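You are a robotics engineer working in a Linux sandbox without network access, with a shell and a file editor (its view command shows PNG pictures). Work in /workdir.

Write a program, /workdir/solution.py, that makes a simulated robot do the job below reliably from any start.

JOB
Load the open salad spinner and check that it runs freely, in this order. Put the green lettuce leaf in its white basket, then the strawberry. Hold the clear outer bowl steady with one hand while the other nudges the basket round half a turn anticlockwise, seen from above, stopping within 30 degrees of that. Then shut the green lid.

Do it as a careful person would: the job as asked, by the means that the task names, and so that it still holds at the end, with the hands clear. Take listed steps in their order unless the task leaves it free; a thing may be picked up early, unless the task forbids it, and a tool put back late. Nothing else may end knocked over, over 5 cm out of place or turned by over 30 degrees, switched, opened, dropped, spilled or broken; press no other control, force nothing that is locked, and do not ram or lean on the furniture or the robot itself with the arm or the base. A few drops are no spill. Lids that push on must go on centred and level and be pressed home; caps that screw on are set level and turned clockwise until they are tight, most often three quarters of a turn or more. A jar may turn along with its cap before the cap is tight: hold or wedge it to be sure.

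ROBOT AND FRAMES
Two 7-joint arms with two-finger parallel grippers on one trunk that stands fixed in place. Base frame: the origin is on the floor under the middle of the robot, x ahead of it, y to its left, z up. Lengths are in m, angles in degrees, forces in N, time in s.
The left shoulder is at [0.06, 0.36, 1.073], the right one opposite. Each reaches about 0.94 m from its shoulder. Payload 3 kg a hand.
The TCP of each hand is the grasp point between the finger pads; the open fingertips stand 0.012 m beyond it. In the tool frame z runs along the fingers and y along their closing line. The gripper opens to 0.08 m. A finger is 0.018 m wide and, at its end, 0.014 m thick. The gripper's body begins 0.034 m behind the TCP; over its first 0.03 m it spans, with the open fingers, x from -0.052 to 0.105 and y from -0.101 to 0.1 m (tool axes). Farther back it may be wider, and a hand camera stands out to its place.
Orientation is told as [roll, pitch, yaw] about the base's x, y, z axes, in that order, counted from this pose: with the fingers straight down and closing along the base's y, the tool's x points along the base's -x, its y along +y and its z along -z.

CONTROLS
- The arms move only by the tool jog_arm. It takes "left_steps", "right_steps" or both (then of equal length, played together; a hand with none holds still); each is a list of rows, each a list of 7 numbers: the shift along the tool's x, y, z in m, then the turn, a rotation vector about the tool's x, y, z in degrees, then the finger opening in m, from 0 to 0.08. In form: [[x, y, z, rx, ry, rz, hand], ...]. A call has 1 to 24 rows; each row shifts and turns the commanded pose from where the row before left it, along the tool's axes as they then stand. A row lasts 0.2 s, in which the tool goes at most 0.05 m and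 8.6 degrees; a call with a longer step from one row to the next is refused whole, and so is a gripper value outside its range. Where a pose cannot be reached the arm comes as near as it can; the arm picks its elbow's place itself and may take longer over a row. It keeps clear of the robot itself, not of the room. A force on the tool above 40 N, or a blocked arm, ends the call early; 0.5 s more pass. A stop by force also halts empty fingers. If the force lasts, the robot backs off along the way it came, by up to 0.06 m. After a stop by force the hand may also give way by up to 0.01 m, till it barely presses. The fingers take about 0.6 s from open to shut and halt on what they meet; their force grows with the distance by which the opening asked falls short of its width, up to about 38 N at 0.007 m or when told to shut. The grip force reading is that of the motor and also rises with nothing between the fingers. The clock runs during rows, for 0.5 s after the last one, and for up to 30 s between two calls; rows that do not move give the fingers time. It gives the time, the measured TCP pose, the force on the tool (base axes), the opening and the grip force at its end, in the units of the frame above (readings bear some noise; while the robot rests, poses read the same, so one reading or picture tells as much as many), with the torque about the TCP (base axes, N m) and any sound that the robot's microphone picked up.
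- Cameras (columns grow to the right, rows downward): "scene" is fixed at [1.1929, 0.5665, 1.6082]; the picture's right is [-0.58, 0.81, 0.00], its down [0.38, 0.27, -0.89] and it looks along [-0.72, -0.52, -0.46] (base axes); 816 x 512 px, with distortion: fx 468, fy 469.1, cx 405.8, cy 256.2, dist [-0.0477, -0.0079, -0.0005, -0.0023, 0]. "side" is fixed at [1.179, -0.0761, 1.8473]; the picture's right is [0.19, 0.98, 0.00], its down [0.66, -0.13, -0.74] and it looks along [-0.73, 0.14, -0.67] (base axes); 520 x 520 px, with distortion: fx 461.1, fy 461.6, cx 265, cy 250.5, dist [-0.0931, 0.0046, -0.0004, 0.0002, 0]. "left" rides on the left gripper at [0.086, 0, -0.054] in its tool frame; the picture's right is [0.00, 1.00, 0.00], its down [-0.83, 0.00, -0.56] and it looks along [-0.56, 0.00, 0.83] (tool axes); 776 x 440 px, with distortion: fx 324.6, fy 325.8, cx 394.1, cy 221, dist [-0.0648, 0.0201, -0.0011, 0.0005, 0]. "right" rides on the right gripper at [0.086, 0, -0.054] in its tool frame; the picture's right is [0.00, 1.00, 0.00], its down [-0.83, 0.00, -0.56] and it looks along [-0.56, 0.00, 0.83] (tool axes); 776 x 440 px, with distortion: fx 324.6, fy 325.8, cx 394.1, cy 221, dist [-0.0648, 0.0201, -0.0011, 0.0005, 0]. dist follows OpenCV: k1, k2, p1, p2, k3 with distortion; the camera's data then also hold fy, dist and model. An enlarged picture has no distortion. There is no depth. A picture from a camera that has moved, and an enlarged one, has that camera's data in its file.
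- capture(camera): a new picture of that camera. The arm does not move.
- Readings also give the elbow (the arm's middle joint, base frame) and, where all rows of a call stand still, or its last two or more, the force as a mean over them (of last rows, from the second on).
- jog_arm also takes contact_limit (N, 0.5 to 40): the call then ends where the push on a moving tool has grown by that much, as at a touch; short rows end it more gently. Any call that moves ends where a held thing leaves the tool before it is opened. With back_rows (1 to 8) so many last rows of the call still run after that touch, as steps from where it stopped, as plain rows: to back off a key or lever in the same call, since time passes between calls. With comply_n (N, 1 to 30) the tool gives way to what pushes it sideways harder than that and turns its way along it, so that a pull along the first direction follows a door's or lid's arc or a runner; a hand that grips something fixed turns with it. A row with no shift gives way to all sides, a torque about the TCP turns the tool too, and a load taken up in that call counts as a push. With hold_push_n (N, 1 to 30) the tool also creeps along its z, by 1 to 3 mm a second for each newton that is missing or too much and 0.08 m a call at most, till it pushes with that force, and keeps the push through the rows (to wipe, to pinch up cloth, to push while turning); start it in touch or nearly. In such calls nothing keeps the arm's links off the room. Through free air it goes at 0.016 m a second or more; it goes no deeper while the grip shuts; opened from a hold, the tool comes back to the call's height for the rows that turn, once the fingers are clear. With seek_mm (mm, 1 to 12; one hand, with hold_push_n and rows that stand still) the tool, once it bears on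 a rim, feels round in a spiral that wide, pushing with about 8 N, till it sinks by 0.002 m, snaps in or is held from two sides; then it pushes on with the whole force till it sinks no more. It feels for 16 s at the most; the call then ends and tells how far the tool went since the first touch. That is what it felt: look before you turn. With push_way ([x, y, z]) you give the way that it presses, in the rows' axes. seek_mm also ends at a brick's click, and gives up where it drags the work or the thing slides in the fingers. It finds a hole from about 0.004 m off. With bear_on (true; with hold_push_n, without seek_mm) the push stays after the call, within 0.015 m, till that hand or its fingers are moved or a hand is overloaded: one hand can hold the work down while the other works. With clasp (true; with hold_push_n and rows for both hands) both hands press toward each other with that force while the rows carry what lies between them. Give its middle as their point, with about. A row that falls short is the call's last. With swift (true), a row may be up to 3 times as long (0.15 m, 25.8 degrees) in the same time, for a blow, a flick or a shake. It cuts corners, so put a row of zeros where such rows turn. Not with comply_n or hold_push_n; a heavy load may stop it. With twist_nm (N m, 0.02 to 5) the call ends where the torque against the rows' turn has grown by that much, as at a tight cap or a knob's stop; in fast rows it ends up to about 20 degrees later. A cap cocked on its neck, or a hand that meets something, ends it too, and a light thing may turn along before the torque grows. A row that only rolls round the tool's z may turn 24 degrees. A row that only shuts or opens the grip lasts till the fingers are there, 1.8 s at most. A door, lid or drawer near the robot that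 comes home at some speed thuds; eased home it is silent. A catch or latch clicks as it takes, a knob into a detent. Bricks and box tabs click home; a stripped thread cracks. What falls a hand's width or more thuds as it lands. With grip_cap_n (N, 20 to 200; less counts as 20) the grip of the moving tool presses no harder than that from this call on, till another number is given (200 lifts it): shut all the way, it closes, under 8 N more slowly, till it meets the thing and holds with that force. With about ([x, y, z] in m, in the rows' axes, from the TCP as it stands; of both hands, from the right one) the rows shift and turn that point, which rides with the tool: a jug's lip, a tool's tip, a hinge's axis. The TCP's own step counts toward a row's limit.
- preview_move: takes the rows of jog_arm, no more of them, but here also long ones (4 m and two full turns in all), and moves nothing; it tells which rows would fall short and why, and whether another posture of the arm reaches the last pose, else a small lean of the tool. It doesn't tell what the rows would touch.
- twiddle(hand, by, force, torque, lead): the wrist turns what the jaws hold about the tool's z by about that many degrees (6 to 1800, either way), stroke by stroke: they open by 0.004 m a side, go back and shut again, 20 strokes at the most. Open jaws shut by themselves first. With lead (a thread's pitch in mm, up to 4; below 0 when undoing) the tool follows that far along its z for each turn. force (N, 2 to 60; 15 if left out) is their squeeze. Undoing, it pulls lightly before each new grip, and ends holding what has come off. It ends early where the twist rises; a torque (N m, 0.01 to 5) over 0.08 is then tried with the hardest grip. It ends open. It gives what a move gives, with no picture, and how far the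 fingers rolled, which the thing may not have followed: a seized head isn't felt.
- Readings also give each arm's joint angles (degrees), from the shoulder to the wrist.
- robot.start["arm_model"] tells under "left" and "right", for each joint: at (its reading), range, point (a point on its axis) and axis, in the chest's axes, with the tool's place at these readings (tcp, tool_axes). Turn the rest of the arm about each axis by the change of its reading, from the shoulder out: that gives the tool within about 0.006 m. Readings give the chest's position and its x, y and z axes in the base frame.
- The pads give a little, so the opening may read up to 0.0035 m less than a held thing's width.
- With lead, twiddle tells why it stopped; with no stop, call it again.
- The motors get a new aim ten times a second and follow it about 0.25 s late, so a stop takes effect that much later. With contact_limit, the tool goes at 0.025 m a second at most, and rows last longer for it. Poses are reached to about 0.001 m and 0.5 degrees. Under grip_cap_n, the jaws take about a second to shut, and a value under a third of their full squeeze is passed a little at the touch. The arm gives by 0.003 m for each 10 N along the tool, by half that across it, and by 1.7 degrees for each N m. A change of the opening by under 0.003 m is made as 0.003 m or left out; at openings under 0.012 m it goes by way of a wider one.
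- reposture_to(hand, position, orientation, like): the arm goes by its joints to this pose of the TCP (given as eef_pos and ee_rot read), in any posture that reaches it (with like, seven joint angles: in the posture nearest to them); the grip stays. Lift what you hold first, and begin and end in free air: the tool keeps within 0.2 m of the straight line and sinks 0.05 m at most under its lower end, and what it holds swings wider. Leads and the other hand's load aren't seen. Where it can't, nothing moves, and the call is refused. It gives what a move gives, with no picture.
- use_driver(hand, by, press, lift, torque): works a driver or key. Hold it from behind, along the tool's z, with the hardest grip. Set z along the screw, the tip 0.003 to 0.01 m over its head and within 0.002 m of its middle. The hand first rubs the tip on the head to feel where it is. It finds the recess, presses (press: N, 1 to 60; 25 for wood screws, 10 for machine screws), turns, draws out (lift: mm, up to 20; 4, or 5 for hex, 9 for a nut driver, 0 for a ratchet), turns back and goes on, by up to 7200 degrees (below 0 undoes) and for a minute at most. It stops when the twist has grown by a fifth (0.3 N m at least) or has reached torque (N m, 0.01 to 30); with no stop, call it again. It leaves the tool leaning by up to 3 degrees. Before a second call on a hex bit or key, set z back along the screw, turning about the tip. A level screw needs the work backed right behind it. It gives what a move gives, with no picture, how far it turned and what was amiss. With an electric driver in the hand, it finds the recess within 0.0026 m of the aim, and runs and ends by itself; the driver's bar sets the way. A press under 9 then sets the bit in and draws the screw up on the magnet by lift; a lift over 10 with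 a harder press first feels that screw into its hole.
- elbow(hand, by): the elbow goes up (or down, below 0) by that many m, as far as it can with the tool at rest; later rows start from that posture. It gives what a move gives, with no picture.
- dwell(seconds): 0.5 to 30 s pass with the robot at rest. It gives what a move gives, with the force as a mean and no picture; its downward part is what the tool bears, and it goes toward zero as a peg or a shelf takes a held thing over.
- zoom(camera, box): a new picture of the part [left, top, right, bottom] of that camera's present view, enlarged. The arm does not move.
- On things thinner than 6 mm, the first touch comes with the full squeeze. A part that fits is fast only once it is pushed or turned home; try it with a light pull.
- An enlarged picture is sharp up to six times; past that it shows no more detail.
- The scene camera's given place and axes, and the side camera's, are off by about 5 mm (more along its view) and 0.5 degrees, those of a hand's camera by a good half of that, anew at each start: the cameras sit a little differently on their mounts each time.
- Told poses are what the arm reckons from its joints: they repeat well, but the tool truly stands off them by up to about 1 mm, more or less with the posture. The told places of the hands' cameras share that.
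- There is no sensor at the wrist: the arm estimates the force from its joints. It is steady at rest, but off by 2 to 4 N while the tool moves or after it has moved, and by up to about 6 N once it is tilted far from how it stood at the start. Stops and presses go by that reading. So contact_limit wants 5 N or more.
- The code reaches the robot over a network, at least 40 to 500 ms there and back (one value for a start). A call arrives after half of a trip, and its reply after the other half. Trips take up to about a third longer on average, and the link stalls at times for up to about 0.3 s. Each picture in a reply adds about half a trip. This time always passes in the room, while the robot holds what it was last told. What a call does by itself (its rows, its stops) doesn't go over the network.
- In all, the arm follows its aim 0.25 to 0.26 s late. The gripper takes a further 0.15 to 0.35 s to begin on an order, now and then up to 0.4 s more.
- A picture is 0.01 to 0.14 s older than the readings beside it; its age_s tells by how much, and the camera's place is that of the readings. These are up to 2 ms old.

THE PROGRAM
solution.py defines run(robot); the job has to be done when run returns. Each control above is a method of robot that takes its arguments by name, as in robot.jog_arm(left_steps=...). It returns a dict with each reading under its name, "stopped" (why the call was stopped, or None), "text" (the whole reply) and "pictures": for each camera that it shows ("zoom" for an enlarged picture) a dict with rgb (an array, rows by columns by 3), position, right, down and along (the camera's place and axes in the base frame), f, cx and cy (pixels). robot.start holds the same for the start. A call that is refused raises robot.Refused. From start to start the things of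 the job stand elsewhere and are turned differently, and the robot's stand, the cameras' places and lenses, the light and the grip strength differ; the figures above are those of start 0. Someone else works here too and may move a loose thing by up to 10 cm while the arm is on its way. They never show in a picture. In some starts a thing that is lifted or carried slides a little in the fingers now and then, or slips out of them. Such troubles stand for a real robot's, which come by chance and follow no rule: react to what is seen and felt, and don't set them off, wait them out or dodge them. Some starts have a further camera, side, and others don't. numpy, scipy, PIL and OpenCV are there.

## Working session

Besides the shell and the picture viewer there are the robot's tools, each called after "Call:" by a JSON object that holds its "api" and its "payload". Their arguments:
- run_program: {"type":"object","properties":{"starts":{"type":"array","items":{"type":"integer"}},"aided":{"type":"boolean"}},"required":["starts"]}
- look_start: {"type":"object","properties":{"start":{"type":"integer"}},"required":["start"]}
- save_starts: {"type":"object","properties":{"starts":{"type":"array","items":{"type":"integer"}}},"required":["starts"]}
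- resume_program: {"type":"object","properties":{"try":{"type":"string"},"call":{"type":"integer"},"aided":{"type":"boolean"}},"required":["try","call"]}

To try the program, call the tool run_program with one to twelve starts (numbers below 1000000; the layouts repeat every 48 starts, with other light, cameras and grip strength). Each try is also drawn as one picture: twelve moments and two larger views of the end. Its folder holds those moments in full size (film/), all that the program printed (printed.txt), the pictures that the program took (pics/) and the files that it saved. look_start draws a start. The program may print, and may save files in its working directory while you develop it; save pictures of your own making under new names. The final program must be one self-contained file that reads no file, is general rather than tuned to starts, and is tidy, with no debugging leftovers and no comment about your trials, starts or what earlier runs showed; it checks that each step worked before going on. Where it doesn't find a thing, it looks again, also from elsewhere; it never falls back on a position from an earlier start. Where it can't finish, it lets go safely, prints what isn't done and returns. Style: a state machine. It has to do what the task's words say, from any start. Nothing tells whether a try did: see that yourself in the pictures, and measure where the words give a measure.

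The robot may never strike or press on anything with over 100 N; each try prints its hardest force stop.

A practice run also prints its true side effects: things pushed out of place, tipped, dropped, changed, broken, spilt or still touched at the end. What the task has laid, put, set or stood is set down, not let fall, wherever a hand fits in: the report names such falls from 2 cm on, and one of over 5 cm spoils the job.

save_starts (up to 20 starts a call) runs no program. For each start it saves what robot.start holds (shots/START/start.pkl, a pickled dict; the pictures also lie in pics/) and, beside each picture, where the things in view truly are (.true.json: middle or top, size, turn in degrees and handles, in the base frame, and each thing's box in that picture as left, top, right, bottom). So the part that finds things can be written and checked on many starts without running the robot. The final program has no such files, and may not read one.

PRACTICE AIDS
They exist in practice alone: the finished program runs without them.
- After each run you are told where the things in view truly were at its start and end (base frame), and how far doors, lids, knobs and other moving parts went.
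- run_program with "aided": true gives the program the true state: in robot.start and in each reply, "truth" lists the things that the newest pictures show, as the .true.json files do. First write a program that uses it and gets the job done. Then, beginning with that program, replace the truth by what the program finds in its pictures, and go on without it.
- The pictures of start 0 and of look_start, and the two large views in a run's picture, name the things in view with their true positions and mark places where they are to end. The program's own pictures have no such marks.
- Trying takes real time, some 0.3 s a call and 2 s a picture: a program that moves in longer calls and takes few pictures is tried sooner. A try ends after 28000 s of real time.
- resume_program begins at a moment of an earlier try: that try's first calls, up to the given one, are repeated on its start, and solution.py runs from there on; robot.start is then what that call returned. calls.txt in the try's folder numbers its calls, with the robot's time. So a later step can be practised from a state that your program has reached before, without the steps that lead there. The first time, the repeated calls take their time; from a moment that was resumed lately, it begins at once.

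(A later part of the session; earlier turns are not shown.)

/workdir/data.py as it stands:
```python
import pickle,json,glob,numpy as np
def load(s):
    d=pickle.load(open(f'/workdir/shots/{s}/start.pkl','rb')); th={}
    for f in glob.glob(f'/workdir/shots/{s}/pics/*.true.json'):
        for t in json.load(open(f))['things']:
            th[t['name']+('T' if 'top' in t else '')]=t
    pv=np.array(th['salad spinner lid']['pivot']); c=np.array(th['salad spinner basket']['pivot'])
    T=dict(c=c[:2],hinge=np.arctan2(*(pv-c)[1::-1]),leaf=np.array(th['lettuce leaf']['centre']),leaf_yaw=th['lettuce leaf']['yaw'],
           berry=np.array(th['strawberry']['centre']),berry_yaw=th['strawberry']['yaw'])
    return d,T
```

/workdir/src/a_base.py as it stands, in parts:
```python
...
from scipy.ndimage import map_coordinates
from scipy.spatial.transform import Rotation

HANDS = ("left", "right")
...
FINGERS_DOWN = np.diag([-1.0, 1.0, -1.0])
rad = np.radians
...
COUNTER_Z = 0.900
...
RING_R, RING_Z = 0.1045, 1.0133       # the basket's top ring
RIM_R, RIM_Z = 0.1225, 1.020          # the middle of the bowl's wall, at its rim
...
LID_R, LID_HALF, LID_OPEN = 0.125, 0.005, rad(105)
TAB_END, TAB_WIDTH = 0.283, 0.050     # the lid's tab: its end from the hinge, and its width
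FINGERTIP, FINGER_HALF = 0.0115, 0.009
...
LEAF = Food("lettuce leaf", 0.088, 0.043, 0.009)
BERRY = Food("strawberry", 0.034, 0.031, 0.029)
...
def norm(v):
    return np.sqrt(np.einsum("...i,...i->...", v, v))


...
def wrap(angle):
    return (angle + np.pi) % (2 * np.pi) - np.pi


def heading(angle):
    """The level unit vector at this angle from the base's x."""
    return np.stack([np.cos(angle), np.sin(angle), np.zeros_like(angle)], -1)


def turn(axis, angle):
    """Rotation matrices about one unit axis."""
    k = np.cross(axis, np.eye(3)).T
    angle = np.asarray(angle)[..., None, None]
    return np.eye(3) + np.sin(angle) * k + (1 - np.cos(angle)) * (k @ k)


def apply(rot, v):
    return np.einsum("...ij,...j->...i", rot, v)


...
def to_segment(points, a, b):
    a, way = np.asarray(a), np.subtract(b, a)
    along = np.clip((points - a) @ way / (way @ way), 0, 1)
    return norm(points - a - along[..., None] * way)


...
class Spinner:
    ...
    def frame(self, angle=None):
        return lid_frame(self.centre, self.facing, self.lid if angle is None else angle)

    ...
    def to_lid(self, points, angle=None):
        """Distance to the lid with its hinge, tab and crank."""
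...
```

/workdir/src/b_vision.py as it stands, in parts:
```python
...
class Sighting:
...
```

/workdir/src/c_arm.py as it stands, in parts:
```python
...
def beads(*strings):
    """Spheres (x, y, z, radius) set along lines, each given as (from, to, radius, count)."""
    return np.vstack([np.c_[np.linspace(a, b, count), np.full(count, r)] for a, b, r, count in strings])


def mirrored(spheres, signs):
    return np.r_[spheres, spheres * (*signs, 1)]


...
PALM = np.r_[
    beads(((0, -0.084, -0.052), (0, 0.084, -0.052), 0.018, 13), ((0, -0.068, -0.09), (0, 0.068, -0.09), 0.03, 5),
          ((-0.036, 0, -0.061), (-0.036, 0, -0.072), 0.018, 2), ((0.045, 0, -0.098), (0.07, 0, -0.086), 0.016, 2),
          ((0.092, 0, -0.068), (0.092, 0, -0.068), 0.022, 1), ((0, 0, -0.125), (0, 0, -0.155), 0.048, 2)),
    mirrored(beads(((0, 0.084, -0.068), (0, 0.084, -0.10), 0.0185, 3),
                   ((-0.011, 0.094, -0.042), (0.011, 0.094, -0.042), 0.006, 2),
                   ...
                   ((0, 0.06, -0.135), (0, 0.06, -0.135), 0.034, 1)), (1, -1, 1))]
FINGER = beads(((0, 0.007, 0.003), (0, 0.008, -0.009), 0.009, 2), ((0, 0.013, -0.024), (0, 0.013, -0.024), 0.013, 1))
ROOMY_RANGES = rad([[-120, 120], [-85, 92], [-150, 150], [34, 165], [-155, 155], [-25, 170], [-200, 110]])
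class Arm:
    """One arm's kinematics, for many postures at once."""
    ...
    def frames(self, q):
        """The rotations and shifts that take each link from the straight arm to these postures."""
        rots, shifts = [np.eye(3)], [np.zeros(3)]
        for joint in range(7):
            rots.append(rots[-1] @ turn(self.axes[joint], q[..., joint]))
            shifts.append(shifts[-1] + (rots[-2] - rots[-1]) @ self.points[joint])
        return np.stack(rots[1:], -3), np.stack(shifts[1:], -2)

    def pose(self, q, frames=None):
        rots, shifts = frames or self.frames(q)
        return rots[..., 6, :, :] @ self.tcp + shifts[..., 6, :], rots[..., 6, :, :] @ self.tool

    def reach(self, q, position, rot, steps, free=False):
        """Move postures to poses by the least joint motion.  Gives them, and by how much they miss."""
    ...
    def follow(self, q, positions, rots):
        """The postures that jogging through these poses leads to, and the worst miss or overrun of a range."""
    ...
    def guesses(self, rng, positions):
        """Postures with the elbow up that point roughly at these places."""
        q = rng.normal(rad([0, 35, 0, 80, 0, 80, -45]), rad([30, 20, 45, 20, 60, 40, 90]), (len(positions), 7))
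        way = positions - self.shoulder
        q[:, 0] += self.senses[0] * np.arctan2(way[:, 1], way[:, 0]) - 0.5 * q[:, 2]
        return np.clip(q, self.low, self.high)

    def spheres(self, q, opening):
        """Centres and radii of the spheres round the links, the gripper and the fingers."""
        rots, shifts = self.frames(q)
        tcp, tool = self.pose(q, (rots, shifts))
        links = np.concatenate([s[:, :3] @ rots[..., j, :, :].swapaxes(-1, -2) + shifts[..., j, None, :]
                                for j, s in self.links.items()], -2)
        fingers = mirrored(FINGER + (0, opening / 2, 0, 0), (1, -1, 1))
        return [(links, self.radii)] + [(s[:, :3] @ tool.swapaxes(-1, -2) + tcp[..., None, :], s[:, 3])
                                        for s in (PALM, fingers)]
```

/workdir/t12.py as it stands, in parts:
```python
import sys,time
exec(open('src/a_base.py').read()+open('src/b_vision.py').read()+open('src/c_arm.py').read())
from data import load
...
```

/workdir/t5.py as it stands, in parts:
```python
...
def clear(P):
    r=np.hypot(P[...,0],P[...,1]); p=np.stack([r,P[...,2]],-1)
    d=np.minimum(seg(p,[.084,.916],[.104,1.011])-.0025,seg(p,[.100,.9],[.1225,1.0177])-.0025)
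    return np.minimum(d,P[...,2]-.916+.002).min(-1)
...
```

```bash
cd /workdir; python - <<'E'
s=open('src/c_arm.py').read()
s=s.replace('''FINGER = beads(''','''# The whole hand, coarsely.
HULL = beads(((0, -0.072, -0.072), (0, 0.072, -0.072), 0.044, 4), ((0.092, 0, -0.068), (0.092, 0, -0.068), 0.024, 1),
             ((0, 0, -0.135), (0, 0, -0.135), 0.06, 1), ((0, -0.015, -0.012), (0, 0.015, -0.012), 0.025, 2))
FINGER = beads(''')
s=s[:s.index('    def spheres(self')]+'''    def spheres(self, q, *on_tool):
        """Centres and radii of the spheres round the links, and of each further set that rides on the tool."""
        rots, shifts = self.frames(q)
        tcp, tool = self.pose(q, (rots, shifts))
        links = np.concatenate([s[:, :3] @ rots[..., j, :, :].swapaxes(-1, -2) + shifts[..., j, None, :]
                                for j, s in self.links.items()], -2)
        return [(links, self.radii)] + [(s[:, :3] @ tool.swapaxes(-1, -2) + tcp[..., None, :], s[:, 3]) for s in on_tool]

    def outline(self, q):
        """Coarse spheres round the arm in one posture, or in several."""
        return np.vstack([np.c_[centres.reshape(-1, 3), np.resize(radii, centres.size // 3)]
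                          for centres, radii in self.spheres(q, HULL)])


def to_spheres(points, spheres):
    squares = (points ** 2).sum(-1)[..., None] + (spheres[:, :3] ** 2).sum(-1) - 2 * points @ spheres[:, :3].T
    return (np.sqrt(np.abs(squares)) - spheres[:, 3]).min(-1)


class World:
    """What one arm has to keep clear of.

    Beyond the job's things the counter bears others that are not modelled, so straying there counts as a risk.
    """
    TRUNK = np.r_[beads(((-0.05, 0, 0.8), (-0.05, 0, 1.45), 0.05, 9), ((-0.04, -0.06, 1.49), (-0.04, 0.06, 1.49), 0.06, 3)),
                  mirrored(beads(((0.06, 0.36, 0.85), (0.06, 0.36, 0.95), 0.09, 2)), (1, -1, 1))]
    CLUTTER_Z = COUNTER_Z + 0.26
    WAYS = heading(np.linspace(0, 2 * np.pi, 24, endpoint=False))

    def __init__(self, arm, other_arm, spinner, lying=(), free_spots=()):
        self.arm, self.spinner = arm, spinner
        self.robot = np.r_[other_arm, self.TRUNK]
        self.lying = np.array([[*arm.shoulder * (1, 1, 0), 0], *lying])
        free = np.array([[*arm.shoulder, 0.5], [*arm.shoulder * (1, -1, 1), 0.5], [*spinner.centre, LID_R + 0.06],
                         *([*spot, 0.06] for spot in free_spots)])
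        self.bounds = (free[:, :3] @ self.WAYS.T + free[:, 3:]).max(0)

    def judge(self, q, opening=0.08, load=0.0, touches="", lid=None):
        """For each posture: the least room beyond the needed margins, and a cost for narrow or risky places."""
        fingers = mirrored(FINGER + (0, opening / 2, 0, 0), (1, -1, 1))
        fingers = np.r_[fingers, [[0, 0, 0.004, load]]] if load else fingers
        links, hull, palm, fingers = self.arm.spheres(q, HULL, PALM, fingers)
        lid = None if lid is None else lid[..., None]
        things = {"counter": lambda p: np.minimum(p[..., 2] - COUNTER_Z, to_spheres(p, self.lying) - 0.004),
                  "bowl": self.spinner.to_bowl, "lid": lambda p: self.spinner.to_lid(p, lid) - 0.005}

        def room(part, *distances):
            return np.minimum.reduce([(distance(part[0]) - part[1]).min(-1) for distance in distances])

        close = np.minimum(room(palm, *things.values()), room(fingers, *(things[k] for k in things if k != touches))) - 0.003
        wide = np.minimum.reduce([room(links, *things.values()) - 0.010,
                                  room(hull, lambda p: norm(p - self.arm.shoulder) - 0.16),
                                  *(room(part, lambda p: to_spheres(p, self.robot)) - 0.02 for part in (links, hull))])
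        stray = 0
        for centres, radii in (links, hull):
            beyond = (centres @ self.WAYS.T - self.bounds).max(-1) + radii
            depth = np.maximum(np.minimum(beyond, self.CLUTTER_Z - centres[..., 2] + radii), beyond - 0.17)
            stray = np.maximum(stray, depth.max(-1))
        unease = 0.6 * np.exp(-close.clip(0) / 0.005) + 1.5 * np.exp(-wide.clip(0) / 0.015) + (stray / 0.03) ** 2
        return np.minimum(close, wide), unease


# ---------------------------------------------------------------- planning

@dataclass(frozen=True)
class Move:
    """A family of tool paths.  path(*numbers) gives positions, rotations and a cost of its own."""
    path: object
    bounds: list
    opening: float
    load: float = 0.0                 # the radius of what the fingers hold
    touches: str = ""                 # what the fingers may touch
    lid: object = None                # gives the lid's angles along the path, where the move changes them


@dataclass(frozen=True)
class Plan:
    hand: str
    numbers: np.ndarray
    positions: np.ndarray
    rots: np.ndarray
    postures: np.ndarray
    cost: float
    sound: bool


def effort(change):
    return norm(change * (1.0, 1.0, 0.8, 0.8, 0.5, 0.5, 0.3))


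def assess(world, move, numbers, seeds, present):
    """Plans for these members of a move's family, each begun in the posture that its seed leads to."""
    positions, rots, cost = move.path(*numbers.T)
    first, _ = world.arm.reach(seeds, positions[:, 0], rots[:, 0], 14)
    postures, fault = world.arm.follow(first, positions, rots)
    slack, unease = np.full(len(numbers), -0.1), np.zeros(len(numbers))
    near = np.flatnonzero(fault <= max(0.01, np.quantile(fault, 0.1)))
    lid = move.lid and move.lid(*numbers[near].T)
    room, narrow = world.judge(postures[near], move.opening, move.load, move.touches, lid)
    slack[near], unease[near] = room.min(1), narrow.max(1) + 0.6 * np.exp(-room[:, 0].clip(0) / 0.015)
    sound = (slack >= 0) & (fault < 0.0005)
    cost = (cost + unease + 0.25 * effort(first - present) + 0.3 * effort(np.diff(postures, axis=1)).sum(1)
            + 3 * ~sound + 400 * (-slack).clip(0) + 400 * fault)
    return [Plan(world.arm.hand, *plan) for plan in zip(numbers, positions, rots, postures, cost, sound)]


def search(world, move, present, rng):
    """The best plan for a move, by letting numbers and postures evolve."""
    low, high = np.array(move.bounds).T
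    numbers = rng.uniform(low, high, (1500, len(low)))
    seeds = world.arm.guesses(rng, move.path(*numbers.T)[0][:, 0])
    best = []
    for spread in 0.15 * 0.72 ** np.arange(9):
        best = sorted(best + assess(world, move, numbers, seeds, present), key=lambda plan: plan.cost)[:30]
        parents = [best[i] for i in rng.integers(len(best), size=240)]
        sizes = spread * rng.uniform(0.1, 1.3, (len(parents), 1))
        numbers = np.array([plan.numbers for plan in parents])
        numbers = np.clip(numbers + sizes * (high - low) * rng.normal(size=numbers.shape), low, high)
        seeds = np.array([plan.postures[0] for plan in parents]) + 4 * sizes * rng.normal(size=(len(parents), 7))
    return min(best, key=lambda plan: (not plan.sound, plan.cost))


def route(world, start, goal, rng, opening, load=0.0):
    """Postures from start to goal, joined by straight joint moves that keep clear.  None if none is found."""
    arm = world.arm
    least = min(0.004, world.judge(np.array([start, goal]), opening, load)[0].min() - 0.002)

    def risk(q):
        room, unease = world.judge(q, opening, load)
        tcp, tool = arm.pose(q)
        cost = unease + 6 * np.exp(-room.clip(0) / 0.015) + 2 * (1 + tool[..., 2, 2])
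        if load:                      # carry it low, and over the counter between the two ends
            ends = arm.pose(np.array([start, goal]))[0]
            cost = cost + (to_segment(tcp, *ends + 1e-6 * np.eye(2, 3)) / 0.06) ** 2
        return np.where(room >= least, cost, np.inf)

    for count, spread in ((150, 0.06), (300, 0.12), (500, 0.22)):
        share = rng.uniform(0, 1, (count, 1))
        nodes = start + share * (goal - start) + 2 * spread * rng.normal(size=(count, 7))
        tcp, tool = arm.pose(nodes)
        straight = arm.pose(start)[0] * (1 - share) + arm.pose(goal)[0] * share
        places = np.where(rng.random((count, 1)) < 0.5, tcp, straight) + spread * rng.normal((0, 0, 0.6), 0.7, (count, 3))
        nodes = arm.reach(nodes.clip(arm.low, arm.high), places, tool, 6)[0]
        nodes = np.r_[[start, goal], nodes[np.isfinite(risk(nodes))]]
        risks = np.nan_to_num(risk(nodes), posinf=0)
        costs = effort(nodes[:, None] - nodes) * (1 + (risks[:, None] + risks) / 4) + 0.25
        checked = set()
        for _ in range(400):
            lengths, before = dijkstra(np.where(np.isfinite(costs), costs, 0), indices=0, return_predecessors=True)
            if not np.isfinite(lengths[1]):
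                break
            chain = [1]
            while chain[0]:
                chain.insert(0, before[chain[0]])
            fresh = set(zip(chain, chain[1:])) - checked
            if not fresh:
                return nodes[chain]
            for i, j in fresh:
                length = effort(nodes[j] - nodes[i])
                costs[i, j] = length * (1 + risk(np.linspace(nodes[i], nodes[j], int(length / 0.025) + 2)).mean()) + 0.25
            checked |= fresh
    return None
'''
open('src/c_arm.py','w').write(s)
s=open('src/a_base.py').read()
s=s.replace("from scipy.spatial.transform","from scipy.sparse.csgraph import dijkstra\nfrom scipy.spatial.transform")
open('src/a_base.py','w').write(s)
E
cat > src/d_moves.py <<'E'


# ---------------------------------------------------------------- the moves

CAMERA_PLACE = np.array([0.086, 0, -0.0545])
CAMERA_LEAN = rad(34.2)               # of a hand camera's view from the tool's z
ALL_ROUND = (-3.6, 3.6)
STROKE = rad(30)
TAB_GRIP = 0.275                      # from the hinge to where the fingers take the tab


def posed(yaw, pitch=0.0, roll=0.0):
    """Fingers down, then leant about their closing line (pitch) and across it (roll), then turned."""
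    return turn(Z, yaw) @ turn(Y, pitch) @ turn(X, roll) @ FINGERS_DOWN


def approach(position, rot, way, distances):
    """A straight path that keeps its rotation and comes from these distances along way."""
    positions = position[:, None] + np.array(distances)[:, None] * np.broadcast_to(way, position.shape)[:, None]
    return positions, np.repeat(rot[:, None], len(distances), 1)


def lowest_corner(rot, width):
    """How far fingertips that span this width reach below the TCP."""
    return np.abs(rot[..., 2, :]) @ (FINGER_HALF, width / 2, FINGERTIP)


def looking(target, spinner, distances, slant):
    """Aim the hand's camera at a target, with a clear line of sight."""
    def path(bearing, tilt, yaw, distance):
        rot = turn(Z, bearing) @ turn(Y, tilt) @ posed(yaw - bearing, -CAMERA_LEAN)
        back = apply(turn(Z, bearing) @ turn(Y, tilt), Z)
        sight = target + distance[:, None, None] * np.linspace(0.2, 1, 14)[:, None] * back[:, None]
        blocked = (0.04 - spinner.to_lid(sight).min(1)).clip(0)
        position = sight[:, -1] - rot @ CAMERA_PLACE
        return position[:, None], rot[:, None], 1.5 * (tilt / slant) ** 2 + 150 * blocked + 3 * (1 + rot[:, 2, 2])
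    return Move(path, [ALL_ROUND, (0, slant), ALL_ROUND, distances], 0.08)


def grasping(food, seen):
    """Come down on food that lies on the counter, with the fingers to either side of its length."""
    opening = food.width + 0.028

    def path(yaw, pitch, roll):
        rot = posed(yaw, pitch, roll)
        position = seen.position - 0.005 * rot[..., 2]
        position[:, 2] = np.maximum(position[:, 2], COUNTER_Z + 0.002 + lowest_corner(rot, opening + 0.028))
        askew = np.abs(wrap(2 * (yaw - seen.axis))) / 2
        cost = (askew / rad(9)) ** 2 + (pitch / rad(40)) ** 2 if food is LEAF else (pitch / rad(50)) ** 2 + (roll / rad(12)) ** 2
        return *approach(position, rot, -rot[..., 2], (0.11, 0.08, 0.055, 0.035, 0.017, 0)), cost
    roll = 0.0 if food is LEAF else rad(12)
    return Move(path, [ALL_ROUND, (-rad(65), rad(65)), (-roll, roll)], opening, touches="counter")


def placing(food, spinner, grip_pitch, taken=()):
    """Reach as deep into the basket as the hand fits, near its middle and beside what lies there."""
    def path(yaw, pitch, roll, along, across, height):
        rot = posed(yaw, pitch, roll)
        position = spinner.centre + apply(turn(Z, yaw), np.stack([along, across, height], -1))
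        drop = (position + 0.006 * rot[..., 2]) * (1, 1, 0)
        off = norm(drop - spinner.centre)
        cost = 90 * (height - 0.955).clip(0) + 200 * (off - (0.04 if food is LEAF else 0.028)).clip(0)
        if food is LEAF:
            cost = cost + 40 * (0.028 - off).clip(0) + ((pitch - grip_pitch) / rad(45)) ** 4
        for a, b in taken:
            cost = cost + 40 * (0.04 - to_segment(drop, a, b)).clip(0)
        lift = np.linspace(1, 0, 7)[:, None] ** 1.5 * (RIM_Z + 0.035 + food.length / 2 - height)[:, None, None] * Z
        return position[:, None] + lift, np.repeat(rot[:, None], 7, 1), cost
    bounds = [ALL_ROUND, (-rad(40), rad(40)), (-rad(30), rad(30)), (-0.05, 0.05), (-0.05, 0.05), (0.95, 1.02)]
    return Move(path, bounds, food.width + 0.012, load=food.length / 2)


def holding(spinner):
    """Pinch the bowl's wall at its rim, leaning outward so that the inner finger stays off the basket."""
    def path(bearing, flip, pitch, lean):
        rot = turn(Z, bearing) @ turn(Y, lean) @ posed(np.where(flip > 0, np.pi / 2, -np.pi / 2), pitch)
        position = spinner.centre + (RIM_R + 0.0008) * heading(bearing)
        position[:, 2] = RIM_Z - 0.0075 + lowest_corner(rot, 0.0)
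        cost = (pitch / rad(20)) ** 2 + ((lean - rad(16)) / rad(8)) ** 2
        return *approach(position, rot, -rot[..., 2], (0.07, 0.045, 0.02, 0)), cost
    return Move(path, [ALL_ROUND, (-1, 1), (-rad(35), rad(35)), (rad(12), rad(22))], 0.016, touches="bowl")


def nudging(spinner):
    """Rest the shut fingertips on the basket's ring and take it along, anticlockwise."""
    def path(bearing, yaw, lean, sway):
        bearings = bearing[:, None] + STROKE * np.array([-0.5, -0.5, -0.5, -0.17, 0.17, 0.5, 0.5])
        local = turn(Y, lean) @ turn(X, sway) @ posed(yaw)
        tip = FINGERTIP * local[..., 2]
        width = np.abs(local[:, 0, :2]) @ (FINGER_HALF, 0.014)
        offset = (RING_R - (width - 0.006).clip(0) / 2)[:, None] * X - tip
        offset[:, 2] = RING_Z + lowest_corner(local, 0.028)
        positions = spinner.centre + apply(turn(Z, bearings), offset[:, None])
        positions[..., 2] += (0.06, 0.015, 0, 0, 0, 0, 0.015)
        return positions, turn(Z, bearings) @ local[:, None], (lean / rad(12)) ** 2 + (sway / rad(25)) ** 2
    return Move(path, [ALL_ROUND, ALL_ROUND, (-rad(20), rad(20)), (-rad(40), rad(40))], 0.0, touches="bowl")


def shutting(spinner):
    """Take the lid's tab by its side edges and lead it down; the pads swivel on it as the hand's angle changes."""
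    share = np.r_[0, 0, np.linspace(0, 1, 10), 1]
    backed = np.r_[0.07, 0.03, np.zeros(10), 0.06][:, None]

    def lid(flip, first, middle, last, end):
        return spinner.lid + share * (end - spinner.lid)[:, None]

    def path(flip, first, middle, last, end):
        angles = lid(flip, first, middle, last, end)
        hinge, radial, lateral, top = spinner.frame(angles)
        swivel = first[:, None] + share * (last - first)[:, None] + 4 * share * (1 - share) * middle[:, None]
        back = np.cos(swivel)[..., None] * top + np.sin(swivel)[..., None] * radial
        closing = np.where(flip > 0, 1, -1)[:, None, None] * lateral + 0 * back
        rots = np.stack([np.cross(closing, -back), closing, -back], -1)
        cost = 10 * end + 1.5 * (end > 0) + 0.3 * np.abs(np.diff(swivel)).sum(1) + 50 * (-rad(35) - swivel.min(1)).clip(0)
        return hinge + TAB_GRIP * radial + backed * back, rots, cost
    bounds = [(-1, 1), (rad(0), rad(190)), (-rad(45), rad(45)), (-rad(35), rad(80)), (0, rad(40))]
    return Move(path, bounds, TAB_WIDTH + 0.02, touches="lid", lid=lid)


def resting(arm):
    """A high posture, turned to the arm's own side."""
    return rad([arm.senses[0] * arm.side * 55, -25, 0, 82, 0, 122, 0])
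E
cat > t13.py <<'E'
import sys,time
exec(''.join(open('src/'+f).read() for f in('a_base.py','b_vision.py','c_arm.py','d_moves.py')))
from data import load
np.set_printoptions(precision=3,suppress=True,linewidth=200)
def show(tag,w,mv,p,t):
    lid=mv.lid and mv.lid(*p.numbers[:,None])[0]
    room,un=w.judge(p.postures,mv.opening,mv.load,mv.touches,lid)
    own=mv.path(*p.numbers[:,None])[2][0]
    print('  %-7s %-5s %s cost %5.2f own %.2f room %5.1f un %.1f n %s q %s t %.1f'%(tag,p.hand,'ok ' if p.sound else 'BAD',p.cost,own,room.min()*1000,un.max(),np.where(np.abs(np.array(mv.bounds)).max(1)>0.2,np.degrees(p.numbers).round(),p.numbers) if tag[:5]!='place' else np.r_[np.degrees(p.numbers[:3]).round(),p.numbers[3:]],np.degrees(p.postures[0]).astype(int),t),flush=True)
for s in map(int,sys.argv[1:]):
    d,T=load(s); rng=np.random.default_rng(0); arms={h:Arm(h,d) for h in HANDS}; sp=Spinner(np.r_[T['c'],0],T['hinge'])
    other=dict(left='right',right='left'); rest={h:resting(arms[h]) for h in HANDS}
    W=lambda h,o=None:World(arms[h],arms[other[h]].outline(rest[other[h]] if o is None else o),sp,[],[T['leaf'],T['berry']])
    print(s,T['c'],'hinge %.0f'%np.degrees(T['hinge']),T['leaf'][:2],T['berry'][:2])
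    def S(tag,h,mv,o=None,q=None):
        t=time.time(); w=W(h,o); p=search(w,mv,rest[h] if q is None else q,rng); show(tag,w,mv,p,time.time()-t); return p
    def Rt(h,a,b,op,load=0):
        t=time.time(); r=route(W(h),a,b,rng,op,load); print('      route',None if r is None else (len(r),round(effort(np.diff(r,axis=0)).sum(),2),round(effort(b-a),2)),'t %.1f'%(time.time()-t))
    for f,k in((LEAF,'leaf'),(BERRY,'berry')):
        h=min(HANDS,key=lambda h:norm(arms[h].shoulder-T[k]))
        g=S(k,h,grasping(f,Sighting(T[k],rad(T[k+'_yaw']+90),1)))
        Rt(h,rest[h],g.postures[0],0.08)
        p=S('place',h,placing(f,sp,g.numbers[1]),q=g.postures[0])
        Rt(h,g.postures[0],p.postures[0],f.width,f.length/2)
    for h in HANDS:
        p=S('hold',h,holding(sp)); S('nudge',other[h],nudging(sp),p.postures[-1])
    for h in HANDS: S('lid',h,shutting(sp))
E
python t13.py 0 1 7 13
```

```text
0 [0.617 0.178] hinge -180 [ 0.663 -0.211] [0.628 0.395]
  leaf    right ok  cost  1.30 own 0.45 room  33.3 un 0.4 n [114.  25.   0.] q [-11  18  39 107 -41  65 -66] t 0.9
      route (3, np.float64(1.53), np.float64(1.45)) t 0.2
  place   right ok  cost  3.11 own 2.06 room   1.5 un 0.6 n [-31.     38.     20.     -0.016   0.03    0.978] q [18 53 37 50 12 73 76] t 0.8
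      route (3, np.float64(1.48), np.float64(1.43)) t 0.3
  berry   left  ok  cost  0.40 own 0.00 room  19.7 un 0.0 n [41.  2. -0.] q [-29   8  26 115  -2  59  38] t 0.9
      route (2, np.float64(1.11), np.float64(1.11)) t 0.0
  place   left  ok  cost  1.76 own 0.68 room   1.2 un 0.7 n [-9.    -1.    13.     0.014  0.02   0.963] q [-48  45  89 102 -57  88  41] t 1.1
      route (3, np.float64(1.4), np.float64(1.28)) t 0.3
  hold    left  ok  cost  0.34 own 0.02 room  34.8 un 0.0 n [82. -5.  1. 15.] q [-30   7  31 107  11  69 -11] t 0.7
  nudge   right ok  cost  1.09 own 0.03 room  28.8 un 0.2 n [-75. 185.   1.  -4.] q [ -5  63  87  67 -60  98 -32] t 0.8
  hold    right ok  cost  0.48 own 0.00 room  34.6 un 0.0 n [-70.  12.  -0.  16.] q [ 4 36 36 72 -4 72 15] t 0.6
  nudge   left  ok  cost  0.58 own 0.01 room  35.5 un 0.1 n [  69. -162.    1.    0.] q [-21  15  33  98  -8  69 -93] t 1.1
  lid     left  ok  cost  1.67 own 0.49 room   8.3 un 0.3 n [ 24.  91. -12.  -2.   0.] q [  6 -35  15 111   4  89  21] t 1.4
  lid     right ok  cost  7.96 own 6.03 room  16.7 un 0.5 n [-38.   1.   8. -13.  25.] q [   8    4   74  118 -109   92  -60] t 1.3
1 [0.706 0.12 ] hinge 0 [ 0.637 -0.223] [0.541 0.183]
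  leaf    right ok  cost  0.58 own 0.07 room  40.7 un 0.1 n [ 11. -10.   0.] q [-11   3  25 125  -2  41   3] t 0.8
      route (3, np.float64(1.37), np.float64(1.34)) t 0.1
  place   right ok  cost  2.28 own 1.35 room   3.5 un 0.3 n [149.     -4.    -20.      0.021  -0.031   0.97 ] q [  45   50  -19   45   28   70 -119] t 0.8
      route (3, np.float64(2.02), np.float64(1.96)) t 0.9
  berry   left  ok  cost  0.60 own 0.05 room  12.6 un 0.1 n [-26. -11.  -0.] q [ -7 -12  27 141  10  39 -14] t 0.9
      route (2, np.float64(1.45), np.float64(1.45)) t 0.0
  place   left  ok  cost  1.52 own 0.72 room   1.8 un 0.5 n [-130.       3.      13.       0.01     0.021    0.963] q [  12   20   10   94   -3   51 -107] t 1.0
      route (3, np.float64(1.13), np.float64(1.1)) t 0.2
  hold    left  ok  cost  0.34 own 0.00 room  34.5 un 0.0 n [102.  -8.   0.  16.] q [-24  11  32 105  10  60  14] t 0.6
  nudge   right ok  cost  0.64 own 0.01 room  35.0 un 0.1 n [-106. -179.    1.    1.] q [  7  33  36  75 -20  76 -15] t 0.8
  hold    right ok  cost  0.42 own 0.00 room  34.6 un 0.0 n [-107.   32.    0.   16.] q [-2 22 35 92 -1 56 47] t 0.6
  nudge   left  ok  cost  0.56 own 0.00 room  35.6 un 0.1 n [109. 178.   1.  -0.] q [-17  20  34  92 -12  69 -67] t 1.0
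  lid     left  BAD cost  5.52 own 0.69 room   7.6 un 0.1 n [ 18. 181.   3.  49.   0.] q [  20   24   -8   76  -69   13 -103] t 1.3
  lid     right BAD cost 38.17 own 2.41 room  12.0 un 0.1 n [ 15. 190. -23.  79.   2.] q [ 25  52  20  37 -95  39 -99] t 0.8
7 [0.807 0.116] hinge 172 [ 0.683 -0.415] [0.793 0.397]
  leaf    right ok  cost  1.58 own 0.41 room  17.1 un 0.7 n [ 10. -23.   0.] q [-22   1  16 132  14  23 -28] t 0.9
      route (2, np.float64(1.37), np.float64(1.37)) t 0.1
  place   right ok  cost 10.67 own 7.80 room   0.1 un 2.0 n [ 80.    -40.     11.     -0.041   0.036   1.014] q [ 35  59 -34  34  70  83 -69] t 0.7
      route (4, np.float64(2.44), np.float64(2.24)) t 0.9
  berry   left  ok  cost  0.42 own 0.00 room  49.5 un 0.0 n [29. -3. -0.] q [-17  34  20  77 -13  67  33] t 0.8
      route (2, np.float64(1.37), np.float64(1.37)) t 0.0
  place   left  ok  cost  4.95 own 3.07 room   3.6 un 1.3 n [-130.      -4.      14.      -0.01     0.022    0.989] q [  -7   58   54   48  -37   75 -100] t 0.9
      route (3, np.float64(1.14), np.float64(1.06)) t 0.1
  hold    left  ok  cost  0.69 own 0.02 room  34.8 un 0.1 n [82. -1. -2. 17.] q [-11  52  35  43 -10  86   2] t 0.5
  nudge   right ok  cost  5.46 own 2.65 room   1.6 un 1.4 n [-74. 186.  11.  34.] q [-11  54  64  71 -70  52 -35] t 0.7
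  hold    right ok  cost  0.90 own 0.03 room  28.1 un 0.2 n [-99.  13.   1.  17.] q [ -4  66  75  41 -51  86  45] t 0.5
  nudge   left  ok  cost  3.69 own 0.99 room   1.9 un 1.5 n [ 89. 137. -12.  -4.] q [  -5   63   63   34  -66   96 -125] t 0.8
  lid     left  ok  cost  8.76 own 7.25 room  16.2 un 0.3 n [-37.  69.   1. -16.  30.] q [  18  -20    5  111   -9   53 -159] t 1.3
  lid     right BAD cost 30.51 own 8.71 room  -0.8 un 1.8 n [-10.  37.   7. -35.  39.] q [ 72  10 -16  88 -66  62 -91] t 0.8
13 [ 0.781 -0.065] hinge -87 [ 0.805 -0.265] [0.683 0.195]
  leaf    right BAD cost  8.72 own 2.25 room  -4.6 un 0.8 n [191.  57.   0.] q [ -46   30   51  113 -149   10  -54] t 0.8
      route (4, np.float64(2.62), np.float64(2.1)) t 1.7
  place   right ok  cost  2.45 own 1.17 room   2.0 un 0.8 n [145.     23.    -18.     -0.012  -0.03    0.965] q [   0   39   35   72  -41   50 -105] t 0.9
      route None t 5.6
  berry   left  ok  cost  0.40 own 0.00 room  49.9 un 0.0 n [-23.  -0.  -0.] q [-13  21  31  99 -12  62   0] t 0.9
      route (2, np.float64(1.32), np.float64(1.32)) t 0.0
  place   left  ok  cost  2.16 own 1.14 room   2.1 un 0.5 n [158.     18.    -14.      0.005  -0.024   0.968] q [   9   66   68   41  -79   85 -151] t 0.8
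      route (3, np.float64(1.7), np.float64(1.65)) t 0.2
  hold    left  ok  cost  0.43 own 0.00 room  34.5 un 0.0 n [117. -51.   0.  16.] q [-2 26 30 87 -3 57 52] t 0.6
  nudge   right BAD cost 10.35 own 0.23 room -11.0 un 1.5 n [-143.   75.    5.   -5.] q [ 47  22 -31  90  18  66  94] t 0.9
  hold    right ok  cost  0.42 own 0.00 room  34.6 un 0.0 n [-188.  -56.   -0.   16.] q [ -4  15  39 102 -24  54 -37] t 0.6
  nudge   left  ok  cost  3.81 own 2.04 room   9.4 un 0.8 n [ 70. 167.  12. -25.] q [  12   53   18   43    3   63 -115] t 0.8
  lid     left  BAD cost 41.06 own 3.70 room  16.5 un 0.1 n [-50. 190.  25.  -5.   7.] q [  4  71  87  43  -7  40 -64] t 0.8
  lid     right ok  cost  7.34 own 4.34 room   2.9 un 2.1 n [-21.   0.  -9. -27.  15.] q [-15  49   0  50 101 110  84] t 1.2
```

```bash
cd /workdir; python - <<'E'
s=open('src/c_arm.py').read()
a=s.index('def search(world'); b=s.index('def route(world')
s=s[:a]+'''def evolve(world, move, present, rng):
    """One run of letting a move's numbers and the arm's posture evolve.  Gives the best plan."""
    low, high = np.array(move.bounds).T
    numbers = rng.uniform(low, high, (1500, len(low)))
    seeds = world.arm.guesses(rng, move.path(*numbers.T)[0][:, 0])
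    best = []
    for spread in 0.15 * 0.75 ** np.arange(14):
        best = sorted(best + assess(world, move, numbers, seeds, present), key=rank)[:40]
        genes = np.array([np.r_[plan.numbers, plan.postures[0]] for plan in best])
        parents, one, another = genes[rng.integers(len(genes), size=(3, 200))]
        scatter = spread * np.r_[high - low, [4] * 7] * rng.normal(size=parents.shape)
        children = parents + rng.random((200, 1)) * np.where(rng.random((200, 1)) < 0.5, scatter, one - another)
        numbers, seeds = children[:, :-7].clip(low, high), children[:, -7:]
    return best[0]


def search(world, move, present, rng, tries=4):
    """The best plan for a move; a hard move gets several runs."""
    plans = []
    while len(plans) < tries and not any(plan.sound and plan.cost < 1.2 + 0.7 * len(plans) for plan in plans):
        plans.append(evolve(world, move, present, rng))
    return min(plans, key=rank)


'''+s[b:]
s=s.replace('''def effort(change):''','''def rank(plan):
    return plan.cost


def effort(change):''')
open('src/c_arm.py','w').write(s)
s=open('src/d_moves.py').read()
a=s.index('def shutting('); b=s.index('def resting(')
s=s[:a]+'''def shutting(spinner, ends):
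    """Take the lid's tab by its side edges and lead it down; the pads swivel on it as the hand's angle changes."""
    share = np.r_[0, 0, np.linspace(0, 1, 10), 1]
    backed = np.r_[0.06, 0.03, np.zeros(10), 0.05][:, None]

    def lid(end, *_):
        return spinner.lid + share * (end - spinner.lid)[:, None]

    def path(end, flip, first, middle, last, roll):
        hinge, radial, lateral, top = spinner.frame(lid(end))
        swivel = first[:, None] + share * (last - first)[:, None] + 4 * share * (1 - share) * middle[:, None]
        back = np.cos(swivel)[..., None] * top + np.sin(swivel)[..., None] * radial
        closing = np.where(flip > 0, 1, -1)[:, None, None] * lateral + 0 * back
        rots = np.stack([np.cross(back, closing), closing, -back], -1) @ turn(X, roll)[:, None]
        cost = (10 * (end - ends[0]) + 1.0 * (end > ends[0] + 0.01) + 0.3 * np.abs(np.diff(swivel)).sum(1)
                + 50 * (np.abs(swivel - rad(90)).max(1) - rad(125)).clip(0) + (roll / rad(8)) ** 2)
        return hinge + TAB_GRIP * radial - backed * rots[..., 2], rots, cost
    bounds = [ends, (-1, 1), (-rad(35), rad(215)), (-rad(45), rad(45)), (-rad(35), rad(215)), (-rad(12), rad(12))]
    return Move(path, bounds, TAB_WIDTH + 0.02, touches="lid", lid=lid)


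'''+s[b:]
open('src/d_moves.py','w').write(s)
s=open('t13.py').read()
s=s.replace("for h in HANDS: S('lid',h,shutting(sp))","for h in HANDS: S('lid',h,shutting(sp,(0,rad(40))))")
open('t13.py','w').write(s)
E
export OMP_NUM_THREADS=1 OPENBLAS_NUM_THREADS=1; (python t13.py 0 1 2 3 4 5 6 7 8 9 10 11 > tmp/pa.txt &  python t13.py 12 13 14 15 16 17 18 19 20 21 22 23 > tmp/pb.txt; wait); cat tmp/pa.txt tmp/pb.txt | sed 's/np.float64//g; s/  */ /g' | grep -E "^[0-9]|place|leaf|berry|None" | sed 's/ q \[.*\]//' | cut -c1-130
```

```text
0 [0.617 0.178] hinge -180 [ 0.663 -0.211] [0.628 0.395]
 leaf right ok cost 1.30 own 0.45 room 33.0 un 0.4 n [114. 25. 0.] t 1.3
 place right ok cost 2.53 own 0.77 room 0.7 un 1.2 n [-18. 26. 22. -0.01 0.036 0.964] t 3.5
 berry left ok cost 0.39 own 0.00 room 20.1 un 0.0 n [41. 3. -0.] t 1.1
 place left ok cost 2.12 own 1.50 room 6.5 un 0.3 n [ -5. 16. -14. -0.009 -0.024 0.972] t 2.9
1 [0.706 0.12 ] hinge 0 [ 0.637 -0.223] [0.541 0.183]
 leaf right ok cost 0.58 own 0.07 room 41.1 un 0.1 n [ 11. -10. 0.] t 1.2
 place right ok cost 1.89 own 1.09 room 4.3 un 0.3 n [203. 13. -17. 0.005 -0.029 0.966] t 1.2
 berry left ok cost 0.60 own 0.05 room 12.5 un 0.1 n [-28. -11. -0.] t 1.3
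 place left ok cost 1.33 own 0.42 room 1.4 un 0.6 n [206. 7. 16. 0.001 0.025 0.96 ] t 1.3
2 [0.653 0.162] hinge -154 [ 0.543 -0.353] [0.583 0.387]
 leaf right ok cost 0.42 own 0.00 room 44.8 un 0.0 n [11. -2. 0.] t 1.3
 place right ok cost 7.78 own 5.36 room 0.4 un 1.8 n [129. -40. -0. -0.035 0.028 1.005] t 5.1
 berry left ok cost 0.37 own 0.01 room 38.1 un 0.0 n [60. 5. 0.] t 1.3
 place left ok cost 1.29 own 0.50 room 2.1 un 0.5 n [47. 5. 16. 0.005 0.026 0.961] t 1.5
3 [ 0.718 -0.092] hinge -83 [ 0.786 -0.505] [0.75 0.118]
 leaf right ok cost 1.65 own 0.37 room 11.5 un 0.5 n [-61. -18. 0.] t 1.1
 place right ok cost 1.16 own 0.31 room 2.6 un 0.4 n [154. 3. 20. 0.011 0.034 0.958] t 2.6
 route None t 5.9
 berry left ok cost 0.56 own 0.01 room 14.5 un 0.0 n [36. 1. -1.] t 1.0
 place left ok cost 1.35 own 0.29 room 0.7 un 0.6 n [147. 9. 17. 0. 0.026 0.958] t 1.0
4 [0.681 0.028] hinge 171 [ 0.766 -0.307] [0.588 0.298]
 leaf right ok cost 3.87 own 0.00 room 44.7 un 3.5 n [50. 1. 0.] t 3.9
 place right ok cost 2.81 own 2.07 room 6.0 un 0.4 n [-68. 21. -16. 0.012 -0.035 0.978] t 3.1
 berry left ok cost 0.39 own 0.01 room 49.5 un 0.0 n [20. 5. -0.] t 1.0
 place left ok cost 1.76 own 0.74 room 2.2 un 0.5 n [113. 7. 14. -0.01 0.022 0.963] t 2.3
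5 [0.633 0.054] hinge -16 [ 0.535 -0.169] [0.805 0.341]
 leaf right ok cost 0.43 own 0.00 room 44.7 un 0.0 n [59. 1. 0.] t 1.2
 place right ok cost 1.27 own 0.60 room 4.3 un 0.3 n [-163. 11. -19. -0.007 -0.032 0.962] t 1.3
 berry left ok cost 0.45 own 0.02 room 49.2 un 0.0 n [23. -8. -0.] t 1.1
 place left ok cost 1.40 own 0.92 room 4.3 un 0.3 n [-66. 6. -14. -0.007 -0.023 0.965] t 1.4
6 [ 0.623 -0.04 ] hinge -99 [ 0.746 -0.283] [0.536 0.235]
 leaf right BAD cost 13.77 own 4.23 room -8.0 un 2.1 n [195. 59. 0.] t 5.0
 place right ok cost 2.34 own 1.10 room 1.5 un 0.6 n [ 95. 24. -21. -0.012 -0.034 0.963] t 2.9
 route None t 6.4
 berry left ok cost 0.40 own 0.01 room 49.6 un 0.0 n [-17. 5. -0.] t 1.3
 place left ok cost 1.39 own 0.67 room 3.4 un 0.4 n [204. 5. 16. 0. 0.026 0.962] t 1.4
7 [0.807 0.116] hinge 172 [ 0.683 -0.415] [0.793 0.397]
 leaf right ok cost 1.58 own 0.41 room 17.9 un 0.7 n [ 9. -23. 0.] t 1.4
 place right ok cost 7.66 own 5.40 room 1.1 un 1.6 n [104. -40. -10. -0.031 0.031 1.013] t 4.9
 berry left ok cost 0.42 own 0.00 room 49.6 un 0.0 n [29. -3. -0.] t 1.2
 place left ok cost 3.11 own 0.90 room 1.8 un 1.4 n [134. 5. 13. 0.013 0.022 0.965] t 4.3
8 [0.669 0.039] hinge -101 [ 0.557 -0.333] [0.622 0.523]
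 leaf right ok cost 0.84 own 0.01 room 44.8 un 0.4 n [57. -3. 0.] t 1.3
 place right ok cost 1.87 own 1.01 room 4.8 un 0.3 n [ 92. 5. -16. 0.01 -0.03 0.966] t 1.4
 route None t 6.8
 berry left ok cost 0.33 own 0.00 room 49.9 un 0.0 n [32. 0. 0.] t 1.2
 place left ok cost 1.25 own 0.30 room 0.8 un 0.5 n [66. 9. 17. -0.001 0.026 0.958] t 2.8
9 [0.726 0.035] hinge 51 [ 0.707 -0.292] [0.583 0.401]
 leaf right ok cost 1.14 own 0.40 room 34.6 un 0.3 n [102. 24. 0.] t 1.3
 place right ok cost 1.47 own 0.75 room 4.0 un 0.3 n [-63. 9. 18. 0.002 0.031 0.963] t 1.3
 berry left ok cost 0.35 own 0.01 room 49.8 un 0.0 n [10. 4. -0.] t 1.3
 place left ok cost 1.32 own 0.24 room 0.7 un 0.7 n [206. 5. 17. 0.004 0.026 0.958] t 1.5
10 [ 0.649 -0.029] hinge 128 [ 0.553 -0.31 ] [0.518 0.229]
 leaf right ok cost 0.39 own 0.01 room 44.9 un 0.0 n [23. 3. 0.] t 1.4
 place right ok cost 1.23 own 0.60 room 4.6 un 0.3 n [ 5. 1. 19. 0.015 0.033 0.962] t 3.2
 berry left ok cost 0.65 own 0.15 room 27.8 un 0.1 n [-110. -19. -0.] t 1.5
 place left ok cost 5.63 own 3.38 room 3.4 un 1.3 n [-109. 32. 8. 0.017 0.022 0.993] t 5.6
 route None t 8.4
11 [ 0.632 -0.023] hinge -179 [ 0.678 -0.366] [0.554 0.161]
 leaf right ok cost 1.31 own 0.33 room 37.3 un 0.5 n [115. 21. 0.] t 1.2
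 place right ok cost 2.27 own 1.19 room 4.1 un 0.6 n [-9. 26. 21. -0.015 0.034 0.968] t 3.0
 berry left ok cost 0.52 own 0.03 room 31.6 un 0.1 n [-98. -9. -0.] t 1.4
 place left ok cost 1.48 own 0.54 room 1.9 un 0.4 n [59. 9. 16. -0.004 0.024 0.961] t 1.5
12 [0.663 0.057] hinge -171 [ 0.776 -0.225] [0.733 0.329]
 leaf right ok cost 3.92 own 0.03 room 45.1 un 3.5 n [58. -6. 0.] t 4.7
 place right ok cost 5.03 own 4.17 room 3.4 un 0.6 n [125. -29. -1. -0.043 -0.004 1. ] t 5.3
 berry left ok cost 0.40 own 0.00 room 49.8 un 0.0 n [29. -3. -0.] t 1.2
 place left ok cost 1.39 own 0.87 room 4.1 un 0.3 n [-19. 5. -14. -0.004 -0.023 0.965] t 1.5
13 [ 0.781 -0.065] hinge -87 [ 0.805 -0.265] [0.683 0.195]
 leaf right BAD cost 8.68 own 2.22 room -4.6 un 0.8 n [190. 57. 0.] t 4.6
 place right ok cost 2.47 own 1.49 room 4.2 un 0.4 n [172. 19. -17. -0.016 -0.028 0.966] t 2.5
 berry left ok cost 0.40 own 0.00 room 49.9 un 0.0 n [-23. -0. -0.] t 1.2
 place left ok cost 2.09 own 1.19 room 1.8 un 0.4 n [-204. 16. -14. 0.011 -0.023 0.968] t 2.6
14 [0.614 0.11 ] hinge -176 [ 0.552 -0.157] [0.731 0.312]
 leaf right ok cost 0.55 own 0.04 room 42.5 un 0.1 n [4. 8. 0.] t 1.2
 place right ok cost 2.35 own 0.96 room 1.8 un 1.0 n [-8. 24. 22. -0.006 0.037 0.965] t 3.8
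 berry left ok cost 0.46 own 0.01 room 14.4 un 0.1 n [24. -4. -1.] t 1.2
 place left ok cost 1.71 own 0.63 room 1.7 un 0.6 n [-206. -1. 14. 0.014 0.022 0.962] t 3.0
15 [0.627 0.016] hinge 93 [ 0.624 -0.222] [0.604 0.363]
 leaf right ok cost 0.42 own 0.01 room 25.5 un 0.0 n [-30. 4. 0.] t 1.1
 place right ok cost 1.10 own 0.42 room 3.5 un 0.3 n [59. 4. 20. 0.011 0.035 0.96 ] t 2.4
 berry left ok cost 0.62 own 0.03 room 22.4 un 0.2 n [45. 3. -2.] t 1.1
 place left ok cost 1.72 own 0.43 room 0.9 un 0.6 n [-140. 6. -17. 0.006 -0.026 0.96 ] t 2.6
 route None t 5.8
16 [0.625 0.033] hinge 19 [ 0.56 -0.193] [0.754 0.445]
 leaf right ok cost 0.44 own 0.00 room 23.9 un 0.0 n [19. 0. 0.] t 1.1
 place right ok cost 1.45 own 0.88 room 5.8 un 0.2 n [165. 3. -17. 0.007 -0.029 0.965] t 1.2
 berry left ok cost 0.41 own 0.02 room 49.5 un 0.0 n [22. -7. 0.] t 1.1
 place left ok cost 1.57 own 0.82 room 3.1 un 0.4 n [162. 8. 14. -0.01 0.022 0.964] t 1.3
17 [0.725 0.033] hinge 72 [ 0.565 -0.283] [0.938 0.303]
 leaf right ok cost 0.39 own 0.01 room 44.9 un 0.0 n [-22. 3. 0.] t 1.2
 place right ok cost 1.65 own 0.89 room 4.2 un 0.3 n [-170. 5. -16. 0.015 -0.029 0.965] t 1.2
 berry left ok cost 3.74 own 1.09 room 4.7 un 1.6 n [-177. 24. 11.] t 3.8
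 place left ok cost 1.42 own 0.37 room 0.7 un 0.6 n [-59. 11. 17. -0.004 0.026 0.959] t 1.3
 route None t 4.9
18 [0.452 0.463] hinge 109 [0.71 0.287] [0.325 0.733]
 leaf left ok cost 2.35 own 0.19 room 35.5 un 1.7 n [-28. -11. 0.] t 2.5
 place left ok cost 1.34 own 0.28 room 1.2 un 0.5 n [-113. 13. -21. -0.012 -0.033 0.957] t 1.5
 berry left ok cost 1.83 own 0.64 room 17.2 un 0.4 n [-168. 40. 0.] t 1.3
 place left ok cost 1.61 own 0.57 room 1.9 un 0.5 n [ 86. 4. -15. 0.001 -0.023 0.961] t 2.9
 route None t 6.7
19 [ 0.703 -0.113] hinge 171 [ 0.727 -0.334] [0.887 0.343]
 leaf right ok cost 1.74 own 0.28 room 2.6 un 1.1 n [-57. 5. 0.] t 1.5
 place right ok cost 3.29 own 2.69 room 4.3 un 0.4 n [-77. 35. -19. 0.002 -0.035 0.983] t 4.7
 berry left ok cost 0.59 own 0.05 room 42.2 un 0.0 n [ 20. -11. -0.] t 1.2
 place left ok cost 2.46 own 0.97 room 2.2 un 1.0 n [-196. -0. 15. 0.011 0.023 0.966] t 2.7
20 [ 0.704 -0.051] hinge 98 [ 0.758 -0.453] [0.669 0.469]
 leaf right ok cost 3.82 own 0.00 room 44.6 un 3.4 n [69. -1. 0.] t 4.8
 place right ok cost 1.64 own 1.21 room 6.1 un 0.2 n [110. -4. -15. 0.022 -0.028 0.968] t 1.3
 berry left ok cost 0.35 own 0.00 room 50.0 un 0.0 n [32. 0. -0.] t 1.2
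 place left ok cost 2.62 own 1.22 room 3.7 un 0.6 n [206. 13. -13. -0.004 -0.021 0.969] t 3.9
 route None t 8.1
21 [0.655 0.193] hinge 99 [ 0.733 -0.27 ] [0.741 0.407]
 leaf right ok cost 2.89 own 0.47 room 18.1 un 2.0 n [ 41. -23. 0.] t 3.8
 place right ok cost 1.84 own 0.83 room 5.0 un 0.4 n [-110. 9. 20. 0.002 0.035 0.961] t 1.5
 berry left ok cost 5.73 own 0.48 room 0.2 un 4.5 n [28. 11. -8.] t 4.7
 place left ok cost 1.61 own 0.44 room 0.5 un 0.7 n [-29. 9. 16. -0.001 0.024 0.96 ] t 1.5
22 [0.715 0.134] hinge 57 [ 0.595 -0.269] [0.676 0.399]
 leaf right ok cost 0.38 own 0.00 room 44.9 un 0.0 n [-1. 3. 0.] t 1.3
 place right ok cost 1.79 own 0.91 room 3.7 un 0.4 n [193. 16. -17. 0.001 -0.03 0.965] t 1.3
 berry left ok cost 0.75 own 0.17 room 24.5 un 0.1 n [ 10. -21. -0.] t 1.2
 place left ok cost 1.49 own 0.69 room 2.9 un 0.4 n [203. 5. 14. 0.002 0.023 0.963] t 1.4
23 [0.598 0.02 ] hinge 0 [ 0.566 -0.242] [0.707 0.45 ]
 leaf right ok cost 0.41 own 0.01 room 39.5 un 0.0 n [-23. 4. 0.] t 1.3
 place right ok cost 1.30 own 0.77 room 5.0 un 0.3 n [-40. 15. 19. -0.015 0.032 0.964] t 1.5
 berry left ok cost 0.36 own 0.00 room 49.9 un 0.0 n [29. -2. -0.] t 1.2
 place left ok cost 1.46 own 0.73 room 2.5 un 0.4 n [204. 6. 14. 0.006 0.023 0.963] t 1.6
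```

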